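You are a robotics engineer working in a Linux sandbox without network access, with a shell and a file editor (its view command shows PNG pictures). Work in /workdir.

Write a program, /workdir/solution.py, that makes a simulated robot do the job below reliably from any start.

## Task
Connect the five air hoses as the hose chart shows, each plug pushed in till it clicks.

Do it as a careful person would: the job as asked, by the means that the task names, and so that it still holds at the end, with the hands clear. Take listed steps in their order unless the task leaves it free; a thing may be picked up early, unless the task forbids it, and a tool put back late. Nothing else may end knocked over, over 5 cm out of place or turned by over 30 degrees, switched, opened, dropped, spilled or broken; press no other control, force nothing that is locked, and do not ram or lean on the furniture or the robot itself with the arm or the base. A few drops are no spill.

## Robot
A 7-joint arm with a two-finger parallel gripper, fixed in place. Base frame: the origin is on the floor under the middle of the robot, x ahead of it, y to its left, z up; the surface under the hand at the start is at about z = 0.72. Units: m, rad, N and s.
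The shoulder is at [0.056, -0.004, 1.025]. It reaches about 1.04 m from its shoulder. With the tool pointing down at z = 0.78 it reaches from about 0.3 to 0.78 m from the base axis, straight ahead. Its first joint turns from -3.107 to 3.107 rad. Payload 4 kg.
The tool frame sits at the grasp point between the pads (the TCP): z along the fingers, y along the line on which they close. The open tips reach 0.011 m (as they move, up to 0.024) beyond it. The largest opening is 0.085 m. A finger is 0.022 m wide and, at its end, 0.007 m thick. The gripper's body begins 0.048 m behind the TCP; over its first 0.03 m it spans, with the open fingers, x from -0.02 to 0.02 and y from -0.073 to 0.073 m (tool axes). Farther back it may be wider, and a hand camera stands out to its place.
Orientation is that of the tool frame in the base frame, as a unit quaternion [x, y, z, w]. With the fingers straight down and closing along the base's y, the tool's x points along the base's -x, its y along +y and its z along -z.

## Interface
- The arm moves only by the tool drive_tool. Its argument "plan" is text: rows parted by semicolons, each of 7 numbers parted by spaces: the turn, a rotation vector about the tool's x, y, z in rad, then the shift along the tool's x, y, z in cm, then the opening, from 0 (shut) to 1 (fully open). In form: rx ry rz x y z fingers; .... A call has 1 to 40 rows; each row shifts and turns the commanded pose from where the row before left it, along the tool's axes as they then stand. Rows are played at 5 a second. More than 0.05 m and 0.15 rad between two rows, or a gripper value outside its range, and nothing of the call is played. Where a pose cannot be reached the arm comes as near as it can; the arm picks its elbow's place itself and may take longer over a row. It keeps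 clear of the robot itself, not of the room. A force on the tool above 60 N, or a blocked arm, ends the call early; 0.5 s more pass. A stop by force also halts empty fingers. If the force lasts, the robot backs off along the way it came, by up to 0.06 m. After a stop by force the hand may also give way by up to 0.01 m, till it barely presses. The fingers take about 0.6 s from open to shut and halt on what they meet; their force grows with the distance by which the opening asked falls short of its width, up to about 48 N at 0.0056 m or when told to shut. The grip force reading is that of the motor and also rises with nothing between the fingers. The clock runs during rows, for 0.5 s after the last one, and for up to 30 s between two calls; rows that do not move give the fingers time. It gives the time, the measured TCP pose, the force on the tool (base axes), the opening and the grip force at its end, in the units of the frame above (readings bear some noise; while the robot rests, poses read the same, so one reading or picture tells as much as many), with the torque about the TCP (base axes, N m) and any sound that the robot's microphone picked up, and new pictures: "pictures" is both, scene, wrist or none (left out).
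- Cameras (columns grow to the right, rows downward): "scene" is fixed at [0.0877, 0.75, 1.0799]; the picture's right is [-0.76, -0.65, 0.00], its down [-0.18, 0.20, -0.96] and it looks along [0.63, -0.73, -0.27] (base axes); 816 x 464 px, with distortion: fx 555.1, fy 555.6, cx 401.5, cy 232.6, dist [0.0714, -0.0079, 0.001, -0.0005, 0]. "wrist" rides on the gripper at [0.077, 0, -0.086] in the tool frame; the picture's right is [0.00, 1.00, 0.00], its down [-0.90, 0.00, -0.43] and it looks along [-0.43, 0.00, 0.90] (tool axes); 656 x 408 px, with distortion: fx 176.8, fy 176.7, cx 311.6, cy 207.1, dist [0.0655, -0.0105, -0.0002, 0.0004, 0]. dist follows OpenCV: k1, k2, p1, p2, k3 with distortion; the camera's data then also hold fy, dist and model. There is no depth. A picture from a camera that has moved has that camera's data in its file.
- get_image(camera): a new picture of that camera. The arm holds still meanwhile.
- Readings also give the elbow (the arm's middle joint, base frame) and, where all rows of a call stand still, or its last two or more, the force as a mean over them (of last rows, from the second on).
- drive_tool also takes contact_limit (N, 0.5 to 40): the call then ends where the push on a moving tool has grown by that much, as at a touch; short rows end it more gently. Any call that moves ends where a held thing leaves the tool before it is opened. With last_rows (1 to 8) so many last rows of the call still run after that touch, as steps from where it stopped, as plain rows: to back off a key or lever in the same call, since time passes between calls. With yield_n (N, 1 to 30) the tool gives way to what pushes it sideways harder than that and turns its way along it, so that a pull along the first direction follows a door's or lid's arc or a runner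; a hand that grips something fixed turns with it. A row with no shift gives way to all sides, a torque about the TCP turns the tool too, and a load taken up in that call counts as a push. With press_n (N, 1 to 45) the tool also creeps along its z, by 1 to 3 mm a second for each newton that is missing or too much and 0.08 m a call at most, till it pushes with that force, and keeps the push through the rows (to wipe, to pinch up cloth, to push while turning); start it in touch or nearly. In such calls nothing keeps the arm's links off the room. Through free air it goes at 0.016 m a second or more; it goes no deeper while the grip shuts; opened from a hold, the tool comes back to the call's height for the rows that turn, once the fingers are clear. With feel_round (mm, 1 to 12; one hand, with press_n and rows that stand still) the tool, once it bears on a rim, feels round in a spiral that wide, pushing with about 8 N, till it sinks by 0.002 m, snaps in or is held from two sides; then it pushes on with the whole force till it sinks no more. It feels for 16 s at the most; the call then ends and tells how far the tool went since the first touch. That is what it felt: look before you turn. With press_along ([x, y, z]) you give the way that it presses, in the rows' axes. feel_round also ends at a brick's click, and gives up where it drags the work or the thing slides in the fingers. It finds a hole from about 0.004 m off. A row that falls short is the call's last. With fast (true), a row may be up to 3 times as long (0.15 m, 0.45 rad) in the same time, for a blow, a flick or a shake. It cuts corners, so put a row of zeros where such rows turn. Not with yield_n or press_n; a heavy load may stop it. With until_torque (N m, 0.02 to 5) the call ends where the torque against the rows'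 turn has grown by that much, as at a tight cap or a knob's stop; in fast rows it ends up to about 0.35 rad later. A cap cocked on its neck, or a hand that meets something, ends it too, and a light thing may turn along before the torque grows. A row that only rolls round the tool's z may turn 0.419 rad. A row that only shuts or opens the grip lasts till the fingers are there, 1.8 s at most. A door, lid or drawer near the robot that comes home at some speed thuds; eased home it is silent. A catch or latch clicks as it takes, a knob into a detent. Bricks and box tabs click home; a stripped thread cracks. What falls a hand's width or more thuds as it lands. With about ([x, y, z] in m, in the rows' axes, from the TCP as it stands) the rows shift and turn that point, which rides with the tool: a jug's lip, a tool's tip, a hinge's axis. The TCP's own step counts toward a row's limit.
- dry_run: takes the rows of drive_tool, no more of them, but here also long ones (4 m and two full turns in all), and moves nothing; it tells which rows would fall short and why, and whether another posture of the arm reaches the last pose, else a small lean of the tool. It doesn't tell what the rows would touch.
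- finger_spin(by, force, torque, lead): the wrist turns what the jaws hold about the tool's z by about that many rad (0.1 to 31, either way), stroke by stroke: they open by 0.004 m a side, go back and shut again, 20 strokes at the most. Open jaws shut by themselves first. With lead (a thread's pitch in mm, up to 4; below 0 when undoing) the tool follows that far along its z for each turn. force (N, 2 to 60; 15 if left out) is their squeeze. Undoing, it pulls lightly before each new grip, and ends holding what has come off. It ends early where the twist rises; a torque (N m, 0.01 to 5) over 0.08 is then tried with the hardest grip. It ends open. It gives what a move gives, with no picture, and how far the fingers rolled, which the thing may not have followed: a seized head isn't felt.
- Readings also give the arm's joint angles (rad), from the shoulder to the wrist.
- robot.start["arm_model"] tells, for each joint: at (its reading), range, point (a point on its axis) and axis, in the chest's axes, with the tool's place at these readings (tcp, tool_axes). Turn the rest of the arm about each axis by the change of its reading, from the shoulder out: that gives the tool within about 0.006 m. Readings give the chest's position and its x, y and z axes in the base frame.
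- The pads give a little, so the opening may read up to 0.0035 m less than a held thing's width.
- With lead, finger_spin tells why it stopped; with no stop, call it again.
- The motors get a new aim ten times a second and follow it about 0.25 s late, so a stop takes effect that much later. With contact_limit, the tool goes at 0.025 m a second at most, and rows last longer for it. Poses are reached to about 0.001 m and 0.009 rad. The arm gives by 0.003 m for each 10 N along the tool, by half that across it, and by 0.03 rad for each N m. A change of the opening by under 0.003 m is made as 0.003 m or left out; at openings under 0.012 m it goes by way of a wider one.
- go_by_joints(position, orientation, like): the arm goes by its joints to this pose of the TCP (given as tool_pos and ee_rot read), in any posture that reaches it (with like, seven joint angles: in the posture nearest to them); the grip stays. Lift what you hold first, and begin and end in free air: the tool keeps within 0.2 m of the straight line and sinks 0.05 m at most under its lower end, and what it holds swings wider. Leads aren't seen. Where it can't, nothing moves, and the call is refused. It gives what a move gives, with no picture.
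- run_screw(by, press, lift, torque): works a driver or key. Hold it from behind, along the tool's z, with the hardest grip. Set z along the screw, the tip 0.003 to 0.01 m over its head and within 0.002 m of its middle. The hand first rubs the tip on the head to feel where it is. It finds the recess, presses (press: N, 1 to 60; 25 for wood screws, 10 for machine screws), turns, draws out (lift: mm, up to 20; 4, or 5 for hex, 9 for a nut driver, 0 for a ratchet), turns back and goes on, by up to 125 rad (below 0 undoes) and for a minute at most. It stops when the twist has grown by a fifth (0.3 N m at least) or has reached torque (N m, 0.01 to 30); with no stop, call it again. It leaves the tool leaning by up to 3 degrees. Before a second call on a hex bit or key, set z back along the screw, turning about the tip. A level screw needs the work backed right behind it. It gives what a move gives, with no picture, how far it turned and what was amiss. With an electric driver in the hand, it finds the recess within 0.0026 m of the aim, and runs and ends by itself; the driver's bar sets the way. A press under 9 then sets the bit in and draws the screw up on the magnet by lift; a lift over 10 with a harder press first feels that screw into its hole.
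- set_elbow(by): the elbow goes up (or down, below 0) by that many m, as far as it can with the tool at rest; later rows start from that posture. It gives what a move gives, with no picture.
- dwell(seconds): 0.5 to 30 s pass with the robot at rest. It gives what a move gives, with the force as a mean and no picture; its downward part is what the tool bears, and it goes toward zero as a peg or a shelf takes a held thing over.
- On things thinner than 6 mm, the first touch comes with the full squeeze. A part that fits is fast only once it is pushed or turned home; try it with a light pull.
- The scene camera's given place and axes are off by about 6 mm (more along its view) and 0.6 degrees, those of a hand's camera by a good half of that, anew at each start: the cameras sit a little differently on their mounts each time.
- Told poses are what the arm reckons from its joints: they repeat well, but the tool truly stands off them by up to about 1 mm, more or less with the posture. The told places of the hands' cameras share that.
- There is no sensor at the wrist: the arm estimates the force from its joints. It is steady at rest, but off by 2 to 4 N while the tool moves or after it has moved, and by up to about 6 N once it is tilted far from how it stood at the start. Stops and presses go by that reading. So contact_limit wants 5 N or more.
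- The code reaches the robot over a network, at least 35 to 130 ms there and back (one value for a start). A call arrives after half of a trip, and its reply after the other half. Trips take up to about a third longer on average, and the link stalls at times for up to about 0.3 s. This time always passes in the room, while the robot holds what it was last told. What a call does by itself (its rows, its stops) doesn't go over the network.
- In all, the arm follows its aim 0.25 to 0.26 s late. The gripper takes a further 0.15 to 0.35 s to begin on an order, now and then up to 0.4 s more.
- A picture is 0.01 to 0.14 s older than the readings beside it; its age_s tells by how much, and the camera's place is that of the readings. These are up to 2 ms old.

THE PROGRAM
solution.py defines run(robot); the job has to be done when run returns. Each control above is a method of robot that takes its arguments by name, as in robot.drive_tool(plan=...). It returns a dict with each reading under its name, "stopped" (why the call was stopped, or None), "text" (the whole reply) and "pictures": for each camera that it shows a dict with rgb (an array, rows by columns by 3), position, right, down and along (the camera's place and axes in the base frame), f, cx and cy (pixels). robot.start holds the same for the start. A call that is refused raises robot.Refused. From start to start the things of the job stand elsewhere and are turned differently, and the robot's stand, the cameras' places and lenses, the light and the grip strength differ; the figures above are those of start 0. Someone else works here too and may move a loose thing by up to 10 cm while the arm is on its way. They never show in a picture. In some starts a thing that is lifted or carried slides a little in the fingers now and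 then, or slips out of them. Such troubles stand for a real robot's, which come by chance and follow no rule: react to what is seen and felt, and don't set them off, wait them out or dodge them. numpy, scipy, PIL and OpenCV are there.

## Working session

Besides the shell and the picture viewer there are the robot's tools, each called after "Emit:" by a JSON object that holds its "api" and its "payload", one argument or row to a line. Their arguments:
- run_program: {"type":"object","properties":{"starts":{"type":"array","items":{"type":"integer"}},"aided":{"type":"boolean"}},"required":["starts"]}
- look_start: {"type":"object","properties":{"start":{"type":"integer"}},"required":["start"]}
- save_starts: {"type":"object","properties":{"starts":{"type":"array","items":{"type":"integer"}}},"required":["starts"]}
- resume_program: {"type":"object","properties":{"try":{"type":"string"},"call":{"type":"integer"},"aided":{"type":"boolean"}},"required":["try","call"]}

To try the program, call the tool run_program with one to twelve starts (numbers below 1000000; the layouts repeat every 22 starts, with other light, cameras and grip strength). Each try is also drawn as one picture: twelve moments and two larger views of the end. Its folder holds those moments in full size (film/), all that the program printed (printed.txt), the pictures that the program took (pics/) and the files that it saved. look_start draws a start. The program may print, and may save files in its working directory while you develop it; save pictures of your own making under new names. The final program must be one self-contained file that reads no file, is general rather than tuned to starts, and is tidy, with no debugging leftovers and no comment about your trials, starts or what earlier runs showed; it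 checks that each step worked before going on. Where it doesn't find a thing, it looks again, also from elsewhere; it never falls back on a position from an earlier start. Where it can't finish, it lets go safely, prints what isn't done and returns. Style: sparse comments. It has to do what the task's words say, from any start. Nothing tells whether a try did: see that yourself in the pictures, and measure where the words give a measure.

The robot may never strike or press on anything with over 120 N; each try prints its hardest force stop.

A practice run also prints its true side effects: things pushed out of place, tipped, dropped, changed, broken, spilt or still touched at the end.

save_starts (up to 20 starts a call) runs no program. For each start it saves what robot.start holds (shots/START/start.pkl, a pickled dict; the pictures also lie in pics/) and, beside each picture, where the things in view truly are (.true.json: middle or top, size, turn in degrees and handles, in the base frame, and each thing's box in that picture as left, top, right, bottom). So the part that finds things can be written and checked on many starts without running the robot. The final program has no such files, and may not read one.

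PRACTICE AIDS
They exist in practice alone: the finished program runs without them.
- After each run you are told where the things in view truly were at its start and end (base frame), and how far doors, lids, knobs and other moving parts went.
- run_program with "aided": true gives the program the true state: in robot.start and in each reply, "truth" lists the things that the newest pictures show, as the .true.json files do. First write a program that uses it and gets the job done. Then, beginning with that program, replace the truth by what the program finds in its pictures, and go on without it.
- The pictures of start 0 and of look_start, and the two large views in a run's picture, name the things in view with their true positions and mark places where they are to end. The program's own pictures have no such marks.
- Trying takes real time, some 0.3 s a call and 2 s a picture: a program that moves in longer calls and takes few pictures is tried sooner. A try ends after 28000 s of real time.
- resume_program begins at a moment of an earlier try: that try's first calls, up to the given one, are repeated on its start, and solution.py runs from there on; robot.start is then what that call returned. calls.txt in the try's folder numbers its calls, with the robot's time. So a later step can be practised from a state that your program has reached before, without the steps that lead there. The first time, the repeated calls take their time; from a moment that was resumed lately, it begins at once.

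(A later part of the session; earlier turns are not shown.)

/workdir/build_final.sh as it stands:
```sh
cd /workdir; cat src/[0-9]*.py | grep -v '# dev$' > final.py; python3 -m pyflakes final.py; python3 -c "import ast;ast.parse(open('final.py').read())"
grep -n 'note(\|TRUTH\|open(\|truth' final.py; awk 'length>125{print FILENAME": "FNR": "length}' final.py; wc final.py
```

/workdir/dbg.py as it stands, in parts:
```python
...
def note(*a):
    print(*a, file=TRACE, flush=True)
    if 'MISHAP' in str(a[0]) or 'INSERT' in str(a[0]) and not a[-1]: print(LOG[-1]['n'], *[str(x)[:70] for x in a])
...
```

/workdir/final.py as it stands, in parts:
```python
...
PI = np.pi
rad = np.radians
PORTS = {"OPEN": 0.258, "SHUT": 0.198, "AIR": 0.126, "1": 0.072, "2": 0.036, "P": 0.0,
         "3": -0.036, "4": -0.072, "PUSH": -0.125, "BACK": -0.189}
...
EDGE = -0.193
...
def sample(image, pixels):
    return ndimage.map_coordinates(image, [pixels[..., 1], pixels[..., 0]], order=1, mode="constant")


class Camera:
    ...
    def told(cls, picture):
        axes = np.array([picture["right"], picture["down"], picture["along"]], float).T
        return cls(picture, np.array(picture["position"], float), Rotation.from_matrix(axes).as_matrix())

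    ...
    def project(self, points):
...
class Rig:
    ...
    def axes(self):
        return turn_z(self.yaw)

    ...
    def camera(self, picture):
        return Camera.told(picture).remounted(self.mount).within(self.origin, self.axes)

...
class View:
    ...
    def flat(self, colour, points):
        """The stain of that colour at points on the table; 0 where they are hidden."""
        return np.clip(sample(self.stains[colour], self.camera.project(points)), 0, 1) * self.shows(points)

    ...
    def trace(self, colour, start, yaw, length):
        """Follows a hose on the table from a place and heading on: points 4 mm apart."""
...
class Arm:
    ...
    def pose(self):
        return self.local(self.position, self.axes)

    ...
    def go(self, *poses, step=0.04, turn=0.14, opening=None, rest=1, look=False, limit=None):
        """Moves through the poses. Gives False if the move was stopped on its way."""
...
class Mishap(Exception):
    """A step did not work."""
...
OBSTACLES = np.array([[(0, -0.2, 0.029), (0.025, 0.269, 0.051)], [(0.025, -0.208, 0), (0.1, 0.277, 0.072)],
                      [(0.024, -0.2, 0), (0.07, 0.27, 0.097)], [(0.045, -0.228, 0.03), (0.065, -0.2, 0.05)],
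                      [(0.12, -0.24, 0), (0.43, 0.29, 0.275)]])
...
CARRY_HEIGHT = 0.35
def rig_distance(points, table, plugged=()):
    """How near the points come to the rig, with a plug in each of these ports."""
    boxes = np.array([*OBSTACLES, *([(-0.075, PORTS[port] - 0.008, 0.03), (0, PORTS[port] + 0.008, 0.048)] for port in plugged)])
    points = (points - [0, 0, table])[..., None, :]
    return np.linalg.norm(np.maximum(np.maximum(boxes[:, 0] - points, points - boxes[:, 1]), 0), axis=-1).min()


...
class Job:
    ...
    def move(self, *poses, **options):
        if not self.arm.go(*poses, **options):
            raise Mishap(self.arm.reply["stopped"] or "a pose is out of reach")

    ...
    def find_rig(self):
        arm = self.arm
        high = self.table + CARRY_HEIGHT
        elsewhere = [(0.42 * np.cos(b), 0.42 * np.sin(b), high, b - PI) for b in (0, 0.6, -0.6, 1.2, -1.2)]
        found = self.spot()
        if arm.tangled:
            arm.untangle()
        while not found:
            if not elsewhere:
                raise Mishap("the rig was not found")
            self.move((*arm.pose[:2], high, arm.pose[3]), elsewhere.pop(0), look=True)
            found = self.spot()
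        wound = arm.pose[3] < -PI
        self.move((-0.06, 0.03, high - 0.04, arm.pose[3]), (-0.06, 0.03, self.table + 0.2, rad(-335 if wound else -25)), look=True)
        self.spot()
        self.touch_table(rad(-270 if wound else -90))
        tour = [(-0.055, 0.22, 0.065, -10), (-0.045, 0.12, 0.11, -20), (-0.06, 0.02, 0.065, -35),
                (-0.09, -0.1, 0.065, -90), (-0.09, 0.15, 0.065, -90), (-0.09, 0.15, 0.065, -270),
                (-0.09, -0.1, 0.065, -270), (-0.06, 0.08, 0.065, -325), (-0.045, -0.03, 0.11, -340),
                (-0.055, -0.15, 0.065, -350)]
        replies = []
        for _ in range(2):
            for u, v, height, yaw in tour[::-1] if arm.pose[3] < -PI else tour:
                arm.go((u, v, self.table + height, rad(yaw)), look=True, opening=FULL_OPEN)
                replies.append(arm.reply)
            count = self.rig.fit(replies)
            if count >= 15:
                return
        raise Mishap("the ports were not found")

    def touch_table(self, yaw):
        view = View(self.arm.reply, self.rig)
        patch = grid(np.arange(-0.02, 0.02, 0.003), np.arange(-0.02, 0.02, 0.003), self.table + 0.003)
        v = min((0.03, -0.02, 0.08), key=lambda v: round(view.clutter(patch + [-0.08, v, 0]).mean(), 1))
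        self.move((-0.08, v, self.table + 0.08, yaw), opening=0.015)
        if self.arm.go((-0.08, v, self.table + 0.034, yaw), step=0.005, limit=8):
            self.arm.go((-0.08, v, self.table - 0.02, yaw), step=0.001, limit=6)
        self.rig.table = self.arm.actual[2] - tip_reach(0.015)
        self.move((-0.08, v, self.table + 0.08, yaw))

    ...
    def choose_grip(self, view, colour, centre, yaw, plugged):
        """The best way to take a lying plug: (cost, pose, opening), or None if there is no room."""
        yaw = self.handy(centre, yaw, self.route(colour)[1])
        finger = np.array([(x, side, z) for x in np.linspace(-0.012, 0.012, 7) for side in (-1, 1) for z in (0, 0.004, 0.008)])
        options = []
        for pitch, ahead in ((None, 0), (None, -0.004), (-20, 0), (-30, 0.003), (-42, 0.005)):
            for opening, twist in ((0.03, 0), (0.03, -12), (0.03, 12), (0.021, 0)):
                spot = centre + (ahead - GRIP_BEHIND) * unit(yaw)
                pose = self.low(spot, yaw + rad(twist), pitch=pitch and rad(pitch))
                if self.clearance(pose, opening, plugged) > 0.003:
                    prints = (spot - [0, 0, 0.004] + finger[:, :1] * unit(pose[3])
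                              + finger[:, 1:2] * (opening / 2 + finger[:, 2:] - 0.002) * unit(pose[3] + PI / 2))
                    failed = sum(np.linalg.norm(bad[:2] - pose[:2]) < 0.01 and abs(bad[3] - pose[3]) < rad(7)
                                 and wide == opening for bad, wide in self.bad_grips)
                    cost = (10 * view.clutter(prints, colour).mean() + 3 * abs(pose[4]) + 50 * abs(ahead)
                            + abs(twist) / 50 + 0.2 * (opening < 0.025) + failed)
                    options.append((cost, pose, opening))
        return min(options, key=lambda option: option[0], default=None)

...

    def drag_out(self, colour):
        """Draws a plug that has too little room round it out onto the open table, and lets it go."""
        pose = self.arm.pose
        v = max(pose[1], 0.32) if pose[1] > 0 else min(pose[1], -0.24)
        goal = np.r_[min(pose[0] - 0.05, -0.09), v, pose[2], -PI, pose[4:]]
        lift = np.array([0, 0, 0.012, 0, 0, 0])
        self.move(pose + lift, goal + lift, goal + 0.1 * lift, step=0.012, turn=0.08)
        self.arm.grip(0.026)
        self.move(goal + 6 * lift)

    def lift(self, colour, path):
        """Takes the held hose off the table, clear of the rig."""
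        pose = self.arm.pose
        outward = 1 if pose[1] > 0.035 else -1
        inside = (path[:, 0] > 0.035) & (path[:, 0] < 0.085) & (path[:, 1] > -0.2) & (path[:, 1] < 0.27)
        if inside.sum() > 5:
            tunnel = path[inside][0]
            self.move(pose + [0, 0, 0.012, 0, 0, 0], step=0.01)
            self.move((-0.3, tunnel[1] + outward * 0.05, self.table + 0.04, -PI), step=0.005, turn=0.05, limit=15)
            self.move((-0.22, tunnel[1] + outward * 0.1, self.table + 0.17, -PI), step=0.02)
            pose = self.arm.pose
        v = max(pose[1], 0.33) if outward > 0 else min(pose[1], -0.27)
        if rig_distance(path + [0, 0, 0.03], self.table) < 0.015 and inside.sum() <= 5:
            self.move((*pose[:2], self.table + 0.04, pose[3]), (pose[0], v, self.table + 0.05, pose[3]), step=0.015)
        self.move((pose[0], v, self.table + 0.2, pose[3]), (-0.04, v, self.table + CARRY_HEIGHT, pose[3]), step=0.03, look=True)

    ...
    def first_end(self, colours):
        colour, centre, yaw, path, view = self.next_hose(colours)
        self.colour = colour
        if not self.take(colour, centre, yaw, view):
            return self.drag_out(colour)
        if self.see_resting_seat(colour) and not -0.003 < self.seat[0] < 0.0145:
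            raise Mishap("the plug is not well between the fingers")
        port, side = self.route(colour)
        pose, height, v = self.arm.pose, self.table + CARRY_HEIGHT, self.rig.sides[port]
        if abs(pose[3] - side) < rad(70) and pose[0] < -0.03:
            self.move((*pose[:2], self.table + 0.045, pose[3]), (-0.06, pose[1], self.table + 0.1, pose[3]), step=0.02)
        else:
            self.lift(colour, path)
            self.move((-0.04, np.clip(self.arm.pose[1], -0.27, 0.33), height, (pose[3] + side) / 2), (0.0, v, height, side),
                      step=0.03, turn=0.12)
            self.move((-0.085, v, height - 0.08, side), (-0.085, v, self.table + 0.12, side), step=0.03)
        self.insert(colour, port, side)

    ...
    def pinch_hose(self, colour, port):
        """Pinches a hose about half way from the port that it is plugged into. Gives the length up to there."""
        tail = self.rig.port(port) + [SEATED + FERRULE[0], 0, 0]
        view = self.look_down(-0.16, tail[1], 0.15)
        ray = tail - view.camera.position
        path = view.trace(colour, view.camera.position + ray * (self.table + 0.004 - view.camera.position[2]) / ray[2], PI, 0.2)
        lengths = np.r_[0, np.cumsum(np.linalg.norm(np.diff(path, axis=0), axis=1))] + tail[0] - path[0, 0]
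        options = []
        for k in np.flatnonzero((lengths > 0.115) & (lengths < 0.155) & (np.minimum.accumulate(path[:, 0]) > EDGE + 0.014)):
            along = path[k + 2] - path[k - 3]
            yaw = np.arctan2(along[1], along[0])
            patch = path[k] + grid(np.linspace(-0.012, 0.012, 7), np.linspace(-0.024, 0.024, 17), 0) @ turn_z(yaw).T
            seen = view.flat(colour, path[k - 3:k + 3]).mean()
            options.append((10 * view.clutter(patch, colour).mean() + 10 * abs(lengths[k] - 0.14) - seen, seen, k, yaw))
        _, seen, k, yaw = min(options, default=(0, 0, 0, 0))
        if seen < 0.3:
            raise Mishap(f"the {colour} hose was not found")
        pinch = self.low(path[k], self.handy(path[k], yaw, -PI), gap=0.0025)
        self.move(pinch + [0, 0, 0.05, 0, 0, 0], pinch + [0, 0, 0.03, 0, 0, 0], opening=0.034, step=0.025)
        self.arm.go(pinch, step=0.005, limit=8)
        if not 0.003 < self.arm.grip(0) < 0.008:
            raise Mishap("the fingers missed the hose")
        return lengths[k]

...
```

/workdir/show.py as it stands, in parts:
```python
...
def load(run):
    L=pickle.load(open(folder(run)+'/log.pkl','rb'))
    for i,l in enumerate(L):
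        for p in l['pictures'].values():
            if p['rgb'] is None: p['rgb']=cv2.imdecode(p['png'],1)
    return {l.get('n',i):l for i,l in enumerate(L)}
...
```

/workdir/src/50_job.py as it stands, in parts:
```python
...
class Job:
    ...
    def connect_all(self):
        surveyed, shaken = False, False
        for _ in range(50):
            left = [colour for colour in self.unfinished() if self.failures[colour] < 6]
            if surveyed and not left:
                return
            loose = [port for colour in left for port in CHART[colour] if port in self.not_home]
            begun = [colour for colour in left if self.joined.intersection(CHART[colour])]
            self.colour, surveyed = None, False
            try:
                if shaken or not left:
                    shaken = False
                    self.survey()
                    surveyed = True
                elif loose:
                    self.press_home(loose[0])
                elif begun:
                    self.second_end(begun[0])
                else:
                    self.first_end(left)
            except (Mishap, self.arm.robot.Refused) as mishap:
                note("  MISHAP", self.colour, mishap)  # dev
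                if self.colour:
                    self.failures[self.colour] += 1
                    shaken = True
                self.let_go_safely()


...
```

```bash
cd /workdir && cat shots/1001/pics/000_scene.true.json | python3 -c "
import json,sys
d=json.load(sys.stdin)
print(json.dumps(d)[:3500])"
```

```text
{"time_s": 0.0, "things": [{"name": "black air hose", "centre": [0.196, 0.591, 0.724], "corners": [[0.25, 0.692, 0.727], [0.139, 0.49, 0.727], [0.139, 0.49, 0.727], [0.25, 0.692, 0.727]], "top_z": 0.727, "box": [207, 310, 313, 371]}, {"name": "black hose plug", "centre": [0.128, 0.47, 0.727], "size": [0.015, 0.015, 0.047], "yaw": -29.0, "tilt": 90, "foot_top_z": [0.72, 0.735], "box": [310, 366, 337, 384]}, {"name": "black hose plug", "centre": [0.261, 0.713, 0.727], "size": [0.015, 0.015, 0.047], "yaw": 153.0, "tilt": 90, "foot_top_z": [0.72, 0.735], "box": [187, 301, 210, 315]}, {"name": "yellow air hose", "centre": [0.248, 0.522, 0.724], "corners": [[0.149, 0.446, 0.727], [0.149, 0.446, 0.727], [0.347, 0.598, 0.727], [0.347, 0.598, 0.727]], "top_z": 0.727, "box": [272, 273, 341, 365]}, {"name": "yellow hose plug", "centre": [0.13, 0.431, 0.727], "size": [0.015, 0.015, 0.047], "yaw": -52.0, "tilt": 90, "foot_top_z": [0.72, 0.735], "box": [338, 362, 357, 386]}, {"name": "yellow hose plug", "centre": [0.366, 0.613, 0.727], "size": [0.015, 0.015, 0.047], "yaw": 128.0, "tilt": 90, "foot_top_z": [0.72, 0.735], "box": [261, 258, 276, 276]}, {"name": "red air hose", "centre": [0.233, 0.635, 0.729], "corners": [[0.115, 0.593, 0.727], [0.115, 0.593, 0.727], [0.348, 0.684, 0.728], [0.348, 0.684, 0.728]], "top_z": 0.737, "box": [227, 271, 247, 380]}, {"name": "red hose plug", "centre": [0.093, 0.585, 0.727], "size": [0.015, 0.015, 0.047], "yaw": 111.0, "tilt": 90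, "foot_top_z": [0.718, 0.736], "box": [240, 379, 252, 408]}, {"name": "red hose plug", "centre": [0.37, 0.692, 0.728], "size": [0.015, 0.015, 0.047], "yaw": -73.0, "tilt": 89, "foot_top_z": [0.718, 0.737], "box": [223, 255, 233, 273]}, {"name": "green air hose", "centre": [0.702, 0.042, 0.724], "corners": [[0.778, 0.128, 0.727], [0.62, -0.038, 0.727], [0.62, -0.038, 0.727], [0.778, 0.128, 0.727]], "top_z": 0.727, "box": [494, 154, 575, 196]}, {"name": "green hose plug", "centre": [0.602, -0.053, 0.727], "size": [0.015, 0.015, 0.047], "yaw": -49.0, "tilt": 90, "foot_top_z": [0.72, 0.735], "box": [574, 193, 593, 206]}, {"name": "green hose plug", "centre": [0.793, 0.146, 0.727], "size": [0.015, 0.015, 0.047], "yaw": 141.0, "tilt": 90, "foot_top_z": [0.72, 0.735], "box": [478, 147, 496, 157]}, {"name": "blue air hose", "centre": [0.707, 0.159, 0.724], "corners": [[0.611, 0.096, 0.727], [0.611, 0.096, 0.727], [0.794, 0.233, 0.727], [0.794, 0.233, 0.727]], "top_z": 0.727, "box": [452, 149, 516, 197]}, {"name": "blue hose plug", "centre": [0.591, 0.084, 0.727], "size": [0.015, 0.015, 0.047], "yaw": -61.0, "tilt": 90, "foot_top_z": [0.72, 0.735], "box": [515, 194, 531, 209]}, {"name": "blue hose plug", "centre": [0.81, 0.25, 0.727], "size": [0.015, 0.015, 0.047], "yaw": 135.0, "tilt": 90, "foot_top_z": [0.72, 0.735], "box": [438, 142, 453, 152]}]}
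```

```bash
cd /workdir && cat > unused.py <<'EOF'
import ast, sys, collections, builtins
src=open(sys.argv[1]).read(); t=ast.parse(src)
loads=collections.Counter(n.id for n in ast.walk(t) if isinstance(n,ast.Name) and isinstance(n.ctx,ast.Load))
attrs=collections.Counter(n.attr for n in ast.walk(t) if isinstance(n,ast.Attribute) and isinstance(n.ctx,ast.Load))
for n in ast.walk(t):
    if isinstance(n,(ast.FunctionDef,ast.ClassDef)) and not loads[n.name] and not attrs[n.name] and not n.name.startswith('__'): print('unused def',n.name)
    if isinstance(n,ast.FunctionDef):
        st={x.id for x in ast.walk(n) if isinstance(x,ast.Name) and isinstance(x.ctx,ast.Store)}|{a.arg for a in n.args.args+n.args.kwonlyargs}
        ld={x.id for x in ast.walk(n) if isinstance(x,ast.Name) and isinstance(x.ctx,ast.Load)}
        for s in st-ld-{'_','self','cls'}: print('unused local',n.name,s)
    if isinstance(n,ast.Attribute) and isinstance(n.ctx,ast.Store) and not attrs[n.attr]: print('unused attr',n.attr)
for n in t.body:
    if isinstance(n,ast.Assign):
        for x in ast.walk(n):
            if isinstance(x,ast.Name) and isinstance(x.ctx,ast.Store) and not loads[x.id]: print('unused global',x.id)
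    if isinstance(n,(ast.Import,ast.ImportFrom)):
        for a in n.names:
            if not loads[(a.asname or a.name)]: print('unused import',a.name)
defined={x.id for x in ast.walk(t) if isinstance(x,ast.Name) and isinstance(x.ctx,ast.Store)}|{x.arg for x in ast.walk(t) if isinstance(x,ast.arg)}|{x.name for x in ast.walk(t) if isinstance(x,(ast.FunctionDef,ast.ClassDef,ast.ExceptHandler))}|{(a.asname or a.name) for x in ast.walk(t) if isinstance(x,(ast.Import,ast.ImportFrom)) for a in x.names}|set(dir(builtins))
print('undefined',set(loads)-defined)
EOF
python3 unused.py final.py; ls runs | tail -30 | tr '\n' ' '
```

```text
unused def run
unused local drag_out colour
unused local lift colour
undefined set()
021_start148 021_start149 021_start150 021_start151 021_start152 021_start153 021_start157 021_start163 022_start221 022_start222 022_start225 022_start226 022_start229 022_start230 022_start232 022_start233 022_start237 022_start239 022_start240 022_start241 027_start1001 027_start1026 027_start1028 027_start1037 027_start1041 027_start1051 027_start1056 027_start1065 027_start1075 027_start1079 
```

```bash
cd /workdir && cat lay.py | head -50; ls v | head -100 | tr '\n' ' '; ls runs/027_start1001 runs/027_start1001/pics | head -60
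```

```text
from coarse import *
out=[];RG={}
for i in range(22):
    d=pickle.load(open(f'shots/{i}/start.pkl','rb'));p=d['pictures']['wrist']
    s,O,yaw=find_rig(p);yaw=np.radians(45*round(np.degrees(yaw)/45));RG[i]=(O,yaw)
    u=np.array([np.cos(yaw),np.sin(yaw)]);v=np.array([-u[1],u[0]])
    us=np.arange(0.32,-0.36,-0.003);vs=np.arange(0.6,-0.55,-0.003)
    U,V=np.meshgrid(us,vs,indexing='ij');XY=O+U[...,None]*u+V[...,None]*v
    uv=proj(p,np.c_[XY.reshape(-1,2),np.full(U.size,0.72)]).astype(np.float32).reshape(*U.shape,2)
    im=cv2.remap(p['rgb'],uv[...,0],uv[...,1],cv2.INTER_LINEAR)
    im=np.clip(im*(120/np.median(im[100:160,150:250])),0,255).astype(np.uint8)
    prof=im[:,150:260].mean((1,2));k=np.argmin(np.diff(prof)[140:])+140
    T={}
    for c in ('scene','wrist'):
        for t in json.load(open(f'shots/{i}/pics/000_{c}.true.json'))['things']: T[(t['name'],tuple(t['centre']))]=t
    txt=''
    for (n,c),t in sorted(T.items()):
        if 'plug' not in n: continue
        a,b=(np.array(c[:2])-O)@u,(np.array(c[:2])-O)@v
        h=np.radians(t['yaw']-90)-yaw
        col=dict(black=(0,0,0),red=(255,0,0),yellow=(255,255,0),green=(0,255,0),blue=(0,120,255))[n.split()[0]]
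        q=np.array([(0.6-b)/0.003,(0.32-a)/0.003]);e=np.array([-np.sin(h),-np.cos(h)])*8
        cv2.line(im,tuple((q-e).astype(int)),tuple((q+e).astype(int)),col,3);cv2.circle(im,tuple((q+e).astype(int)),2,(255,255,255),-1)
        if a<0.06: txt+=' %s %.2f %.2f %d r%.2f|'%(n[:3],a,b,(np.degrees(h))%360,np.hypot(*c[:2]))
    print(i,'edge %.3f'%us[k],'base uv %.2f %.2f'%(-O@u,-O@v),txt)
    cv2.putText(im,str(i),(5,20),0,0.7,(255,255,0),2);out.append(im)
pickle.dump(RG,open('v/RG.pkl','wb'))
save('v/a.png',mont(out,4))
RG.pkl X0.pkl a.png b.png sc0.png sc1.png sc2.png w.png z.png runs/027_start1001:
calls.txt
film
film.png
log.pkl
pics
printed.txt
solution.py
trace.txt

runs/027_start1001/pics:
000_scene.json
000_scene.png
000_wrist.json
000_wrist.png
001_wrist.json
001_wrist.png
008_wrist.json
008_wrist.png
009_wrist.json
009_wrist.png
011_wrist.json
011_wrist.png
012_wrist.json
012_wrist.png
013_wrist.json
013_wrist.png
015_wrist.json
015_wrist.png
017_wrist.json
017_wrist.png
018_wrist.json
018_wrist.png
019_wrist.json
019_wrist.png
021_wrist.json
021_wrist.png
022_wrist.json
022_wrist.png
024_wrist.json
024_wrist.png
025_wrist.json
025_wrist.png
030_wrist.json
030_wrist.png
031_wrist.json
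031_wrist.png
037_wrist.json
037_wrist.png
039_wrist.json
039_wrist.png
055_wrist.json
055_wrist.png
070_wrist.json
070_wrist.png
074_wrist.json
074_wrist.png
078_wrist.json
078_wrist.png
082_wrist.json
```

View /workdir/start0/pics/000_scene.png

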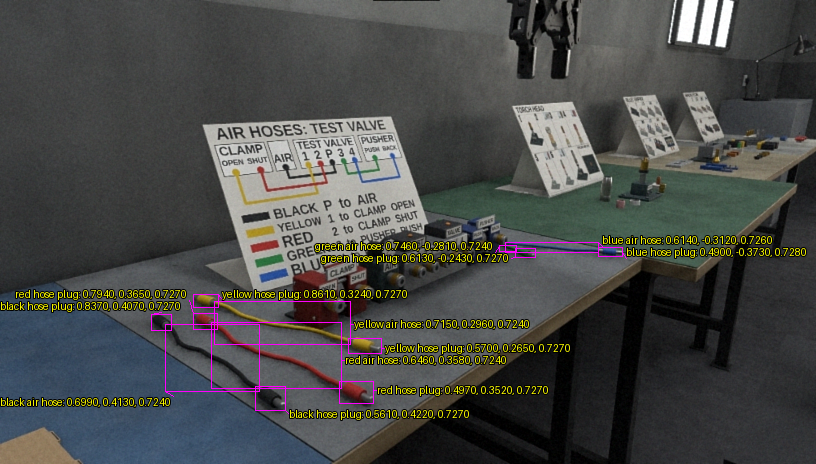

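```bash
cd /workdir && cat > chart_check.py <<'EOF'
import pickle, numpy as np, cv2
from final import Camera
RG=pickle.load(open('v/RG.pkl','rb'))
tiles=[]
for i in range(22):
    d=pickle.load(open(f'shots/{i}/start.pkl','rb')); O,yaw=RG[i]
    u=np.array([np.cos(yaw),np.sin(yaw),0]);v=np.array([-u[1],u[0],0])
    s,w=np.meshgrid(np.linspace(0.30,0.0,190),np.linspace(0.27,-0.2,300),indexing='ij')
    P=np.r_[O,0.72]+(0.15+0.42*s)[...,None]*u+w[...,None]*v+(0.907*s)[...,None]*np.array([0,0,1])
    best=None
    for c in ('scene',):
        cam=Camera.told(d['pictures'][c]); px=cam.project(P).astype(np.float32)
        im=cv2.remap(d['pictures'][c]['rgb'],px[...,0],px[...,1],cv2.INTER_CUBIC)
    im=np.clip(im*(235/max(np.percentile(im,92),1)),0,255).astype(np.uint8)
    cv2.putText(im,str(i),(3,18),0,0.6,(255,0,255),2); tiles.append(im)
tiles+=[0*tiles[0]]*2
M=np.vstack([np.hstack(tiles[k:k+6]) for k in range(0,24,6)])
cv2.imwrite('v/charts.png',M[...,::-1])
EOF
python3 chart_check.py
```

```text
(no output)
```

View /workdir/v/charts.png

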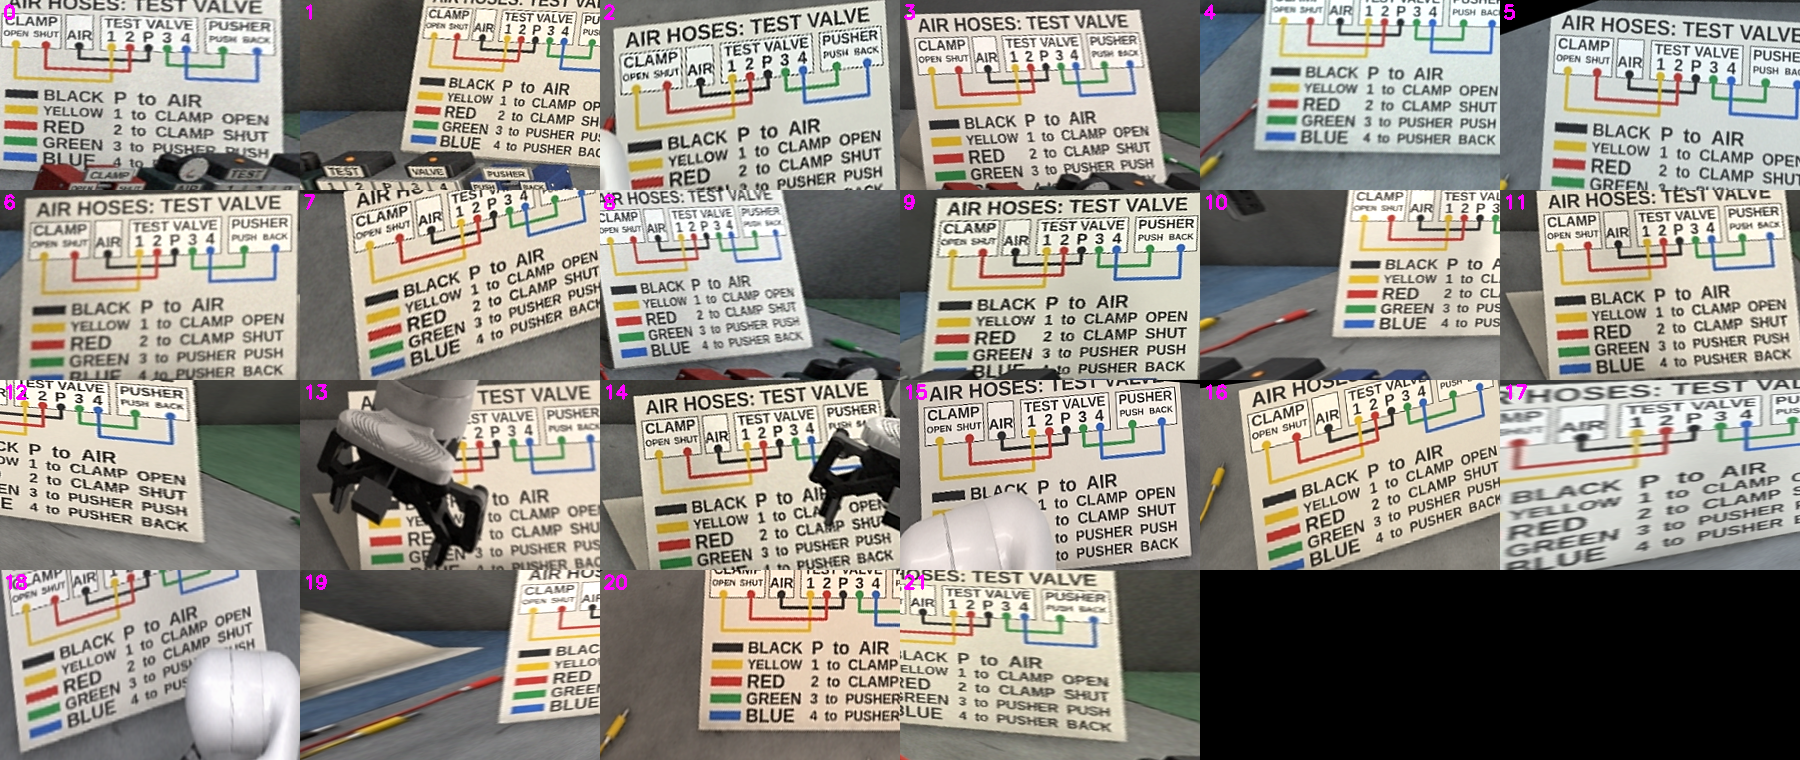

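```bash
cd /workdir && cp -r src src_027 && python3 - <<'EOF'
import re
def sub(path, pairs):
    s=open(path).read()
    for a,b in pairs:
        assert s.count(a)==1,(path,a,s.count(a))
        s=s.replace(a,b)
    open(path,'w').write(s)
sub('src/50_job.py',[
("def drag_out(self, colour):","def drag_out(self):"),
("return self.drag_out(colour)","self.drag_out()\n            return"),
("def lift(self, colour, path):","def lift(self, path):"),
("self.lift(colour, path)","self.lift(path)"),
("(-0.04, v, self.table + CARRY_HEIGHT, pose[3]), step=0.03, look=True)","(-0.04, v, self.table + CARRY_HEIGHT, pose[3]), step=0.03)"),
("""        if self.arm.go((-0.08, v, self.table + 0.034, yaw), step=0.005, limit=8):
            self.arm.go((-0.08, v, self.table - 0.02, yaw), step=0.001, limit=6)
""","""        if (self.arm.go((-0.08, v, self.table + 0.034, yaw), step=0.005, limit=8)
                and self.arm.go((-0.08, v, self.table - 0.02, yaw), step=0.001, limit=6)):
            raise Mishap("the table was not felt")
"""),
("""    boxes = np.array([*OBSTACLES, *([(-0.075, PORTS[port] - 0.008, 0.03), (0, PORTS[port] + 0.008, 0.048)] for port in plugged)])
""","""    plugs = [[(-0.075, PORTS[port] - 0.008, 0.03), (0, PORTS[port] + 0.008, 0.048)] for port in plugged]
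    boxes = np.array([*OBSTACLES, *plugs])
"""),
("""        self.move((-0.06, 0.03, high - 0.04, arm.pose[3]), (-0.06, 0.03, self.table + 0.2, rad(-335 if wound else -25)), look=True)
""","""        self.move((-0.06, 0.03, high - 0.04, arm.pose[3]),
                  (-0.06, 0.03, self.table + 0.2, rad(-335 if wound else -25)), look=True)
"""),
("""        finger = np.array([(x, side, z) for x in np.linspace(-0.012, 0.012, 7) for side in (-1, 1) for z in (0, 0.004, 0.008)])
""","""        finger = np.array([(x, side, depth) for x in np.linspace(-0.012, 0.012, 7)
                           for side in (-1, 1) for depth in (0, 0.004, 0.008)])
"""),
("""        for k in np.flatnonzero((lengths > 0.115) & (lengths < 0.155) & (np.minimum.accumulate(path[:, 0]) > EDGE + 0.014)):
""","""        on_table = np.minimum.accumulate(path[:, 0]) > EDGE + 0.014
        for k in np.flatnonzero((lengths > 0.115) & (lengths < 0.155) & on_table):
"""),
("""                note("  MISHAP", self.colour, mishap)  # dev
""","""                note("  MISHAP", self.colour, mishap)  # dev
                print(f"Setback with the {self.colour} hose:" if self.colour else "Setback:", mishap)
"""),
])
EOF
sed -i 's/python3 -m pyflakes final.py/python3 unused.py final.py/; s/length>125/length>120/' build_final.sh; sh build_final.sh; awk 'length>120{print FNR": "$0}' final.py
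```

```text
unused def run
undefined set()
final.py: 246: 121
final.py: 354: 123
final.py: 443: 124
final.py: 494: 125
final.py: 633: 124
final.py: 1040: 124
final.py: 1062: 128
final.py: 1132: 129
 1205  7183 61227 final.py
246:                     if distance < 0.26 and line[0] > 0.4 * distance and sample(free, camera.project(around)).min() > 0.9:
354:         return np.nan_to_num(weight * body - 0.3 * flanks - (1.4 - weight) * np.maximum(ahead, neck) + 0.25 * hose, nan=-1)
443:         ahead, beyond, pitch = np.meshgrid(np.arange(-0.02, 0.028, 0.0004), expected[1] + np.arange(-0.005, 0.0021, 0.0005),
494:             ridge = self.flat(colour, new) - 0.5 * np.minimum(self.flat(colour, new + aside), self.flat(colour, new - aside))
633:         self.axes = self.axes @ Rotation.from_rotvec(0.3 * Rotation.from_matrix(self.axes.T @ axes).as_rotvec()).as_matrix()
1040:             self.move((-0.04, np.clip(self.arm.pose[1], -0.27, 0.33), height, (pose[3] + side) / 2), (0.0, v, height, side),
1062:         path = view.trace(colour, view.camera.position + ray * (self.table + 0.004 - view.camera.position[2]) / ray[2], PI, 0.2)
1132:                   (-0.075, self.rig.sides[second] + sweep * 0.03, self.table + 0.1, side + sweep * rad(30)), step=0.02, turn=0.1)
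```

```bash
cd /workdir && python3 - <<'EOF'
def sub(path, pairs):
    s=open(path).read()
    for a,b in pairs:
        assert s.count(a)==1,(path,a,s.count(a))
        s=s.replace(a,b)
    open(path,'w').write(s)
sub('src/20_rig.py',[
("""                    if distance < 0.26 and line[0] > 0.4 * distance and sample(free, camera.project(around)).min() > 0.9:
""","""                    in_sight = sample(free, camera.project(around)).min() > 0.9
                    if distance < 0.26 and line[0] > 0.4 * distance and in_sight:
""")])
sub('src/30_plug.py',[
("""        return np.nan_to_num(weight * body - 0.3 * flanks - (1.4 - weight) * np.maximum(ahead, neck) + 0.25 * hose, nan=-1)
""","""        score = weight * body - 0.3 * flanks - (1.4 - weight) * np.maximum(ahead, neck) + 0.25 * hose
        return np.nan_to_num(score, nan=-1)
"""),
("""np.arange(-0.02, 0.028, 0.0004), expected[1] + np.arange(-0.005, 0.0021, 0.0005),
""","""np.arange(-0.02, 0.028, 0.0004),
                                           expected[1] + np.arange(-0.005, 0.0021, 0.0005),
"""),
("""            ridge = self.flat(colour, new) - 0.5 * np.minimum(self.flat(colour, new + aside), self.flat(colour, new - aside))
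""","""            flanks = np.minimum(self.flat(colour, new + aside), self.flat(colour, new - aside))
            ridge = self.flat(colour, new) - 0.5 * flanks
""")])
sub('src/40_arm.py',[
("""        self.axes = self.axes @ Rotation.from_rotvec(0.3 * Rotation.from_matrix(self.axes.T @ axes).as_rotvec()).as_matrix()
""","""        turn = Rotation.from_matrix(self.axes.T @ axes).as_rotvec()
        self.axes = self.axes @ Rotation.from_rotvec(0.3 * turn).as_matrix()
""")])
sub('src/50_job.py',[
("""height, (pose[3] + side) / 2), (0.0, v, height, side),
                      step=0.03, turn=0.12)
""","""height, (pose[3] + side) / 2),
                      (0.0, v, height, side), step=0.03, turn=0.12)
"""),
("""        ray = tail - view.camera.position
        path = view.trace(colour, view.camera.position + ray * (self.table + 0.004 - view.camera.position[2]) / ray[2], PI, 0.2)
""","""        eye = view.camera.position
        path = view.trace(colour, eye + (tail - eye) * (self.table + 0.004 - eye[2]) / (tail - eye)[2], PI, 0.2)
"""),
("""side + sweep * rad(30)), step=0.02, turn=0.1)
""","""side + sweep * rad(30)),
                  step=0.02, turn=0.1)
""")])
EOF
sh build_final.sh; cp final.py solution.py; grep -n -i 'start\b\|trial\|earlier\|debug' solution.py | head -40; md5sum solution.py
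```

```text
unused def run
undefined set()
 1211  7197 61375 final.py
471:        def mean(start, end, radius):
472:            points = self.rig.port(port) + grid(np.linspace(start, end, 9), [-0.0012, 0, 0.0012], radius).reshape(-1, 3)
487:    def trace(self, colour, start, yaw, length):
489:        paths = np.array([[[start[0], start[1], self.rig.table + 0.004]]])
518:        self.robot, self.reply = robot, robot.start
544:        model, start = self.robot.start["arm_model"], np.array(self.reply["joint angles"])
545:        for joints in np.linspace(start, [self.bearing, 0.15, 0, 1.45, 0, 1.55, 0], 6)[1:]:
963:        start, free, stalls = arm.pose, self.free_force, 0
964:        pose, held = start.copy(), np.array([-self.seat[0], 0, self.seat[1]])
973:                pose[4] = start[4] + rad(0.06) * max(-force[0], 0)
982:        arm.go(np.r_[arm.actual[0] - 0.0005, start[1:]], step=0.005)
1052:    def lane(self, start, end):
1054:        vs, depth = np.linspace(start, end, 20), 0.135
7ac8fed52c1e373a34cb9b7911c12826  solution.py
```

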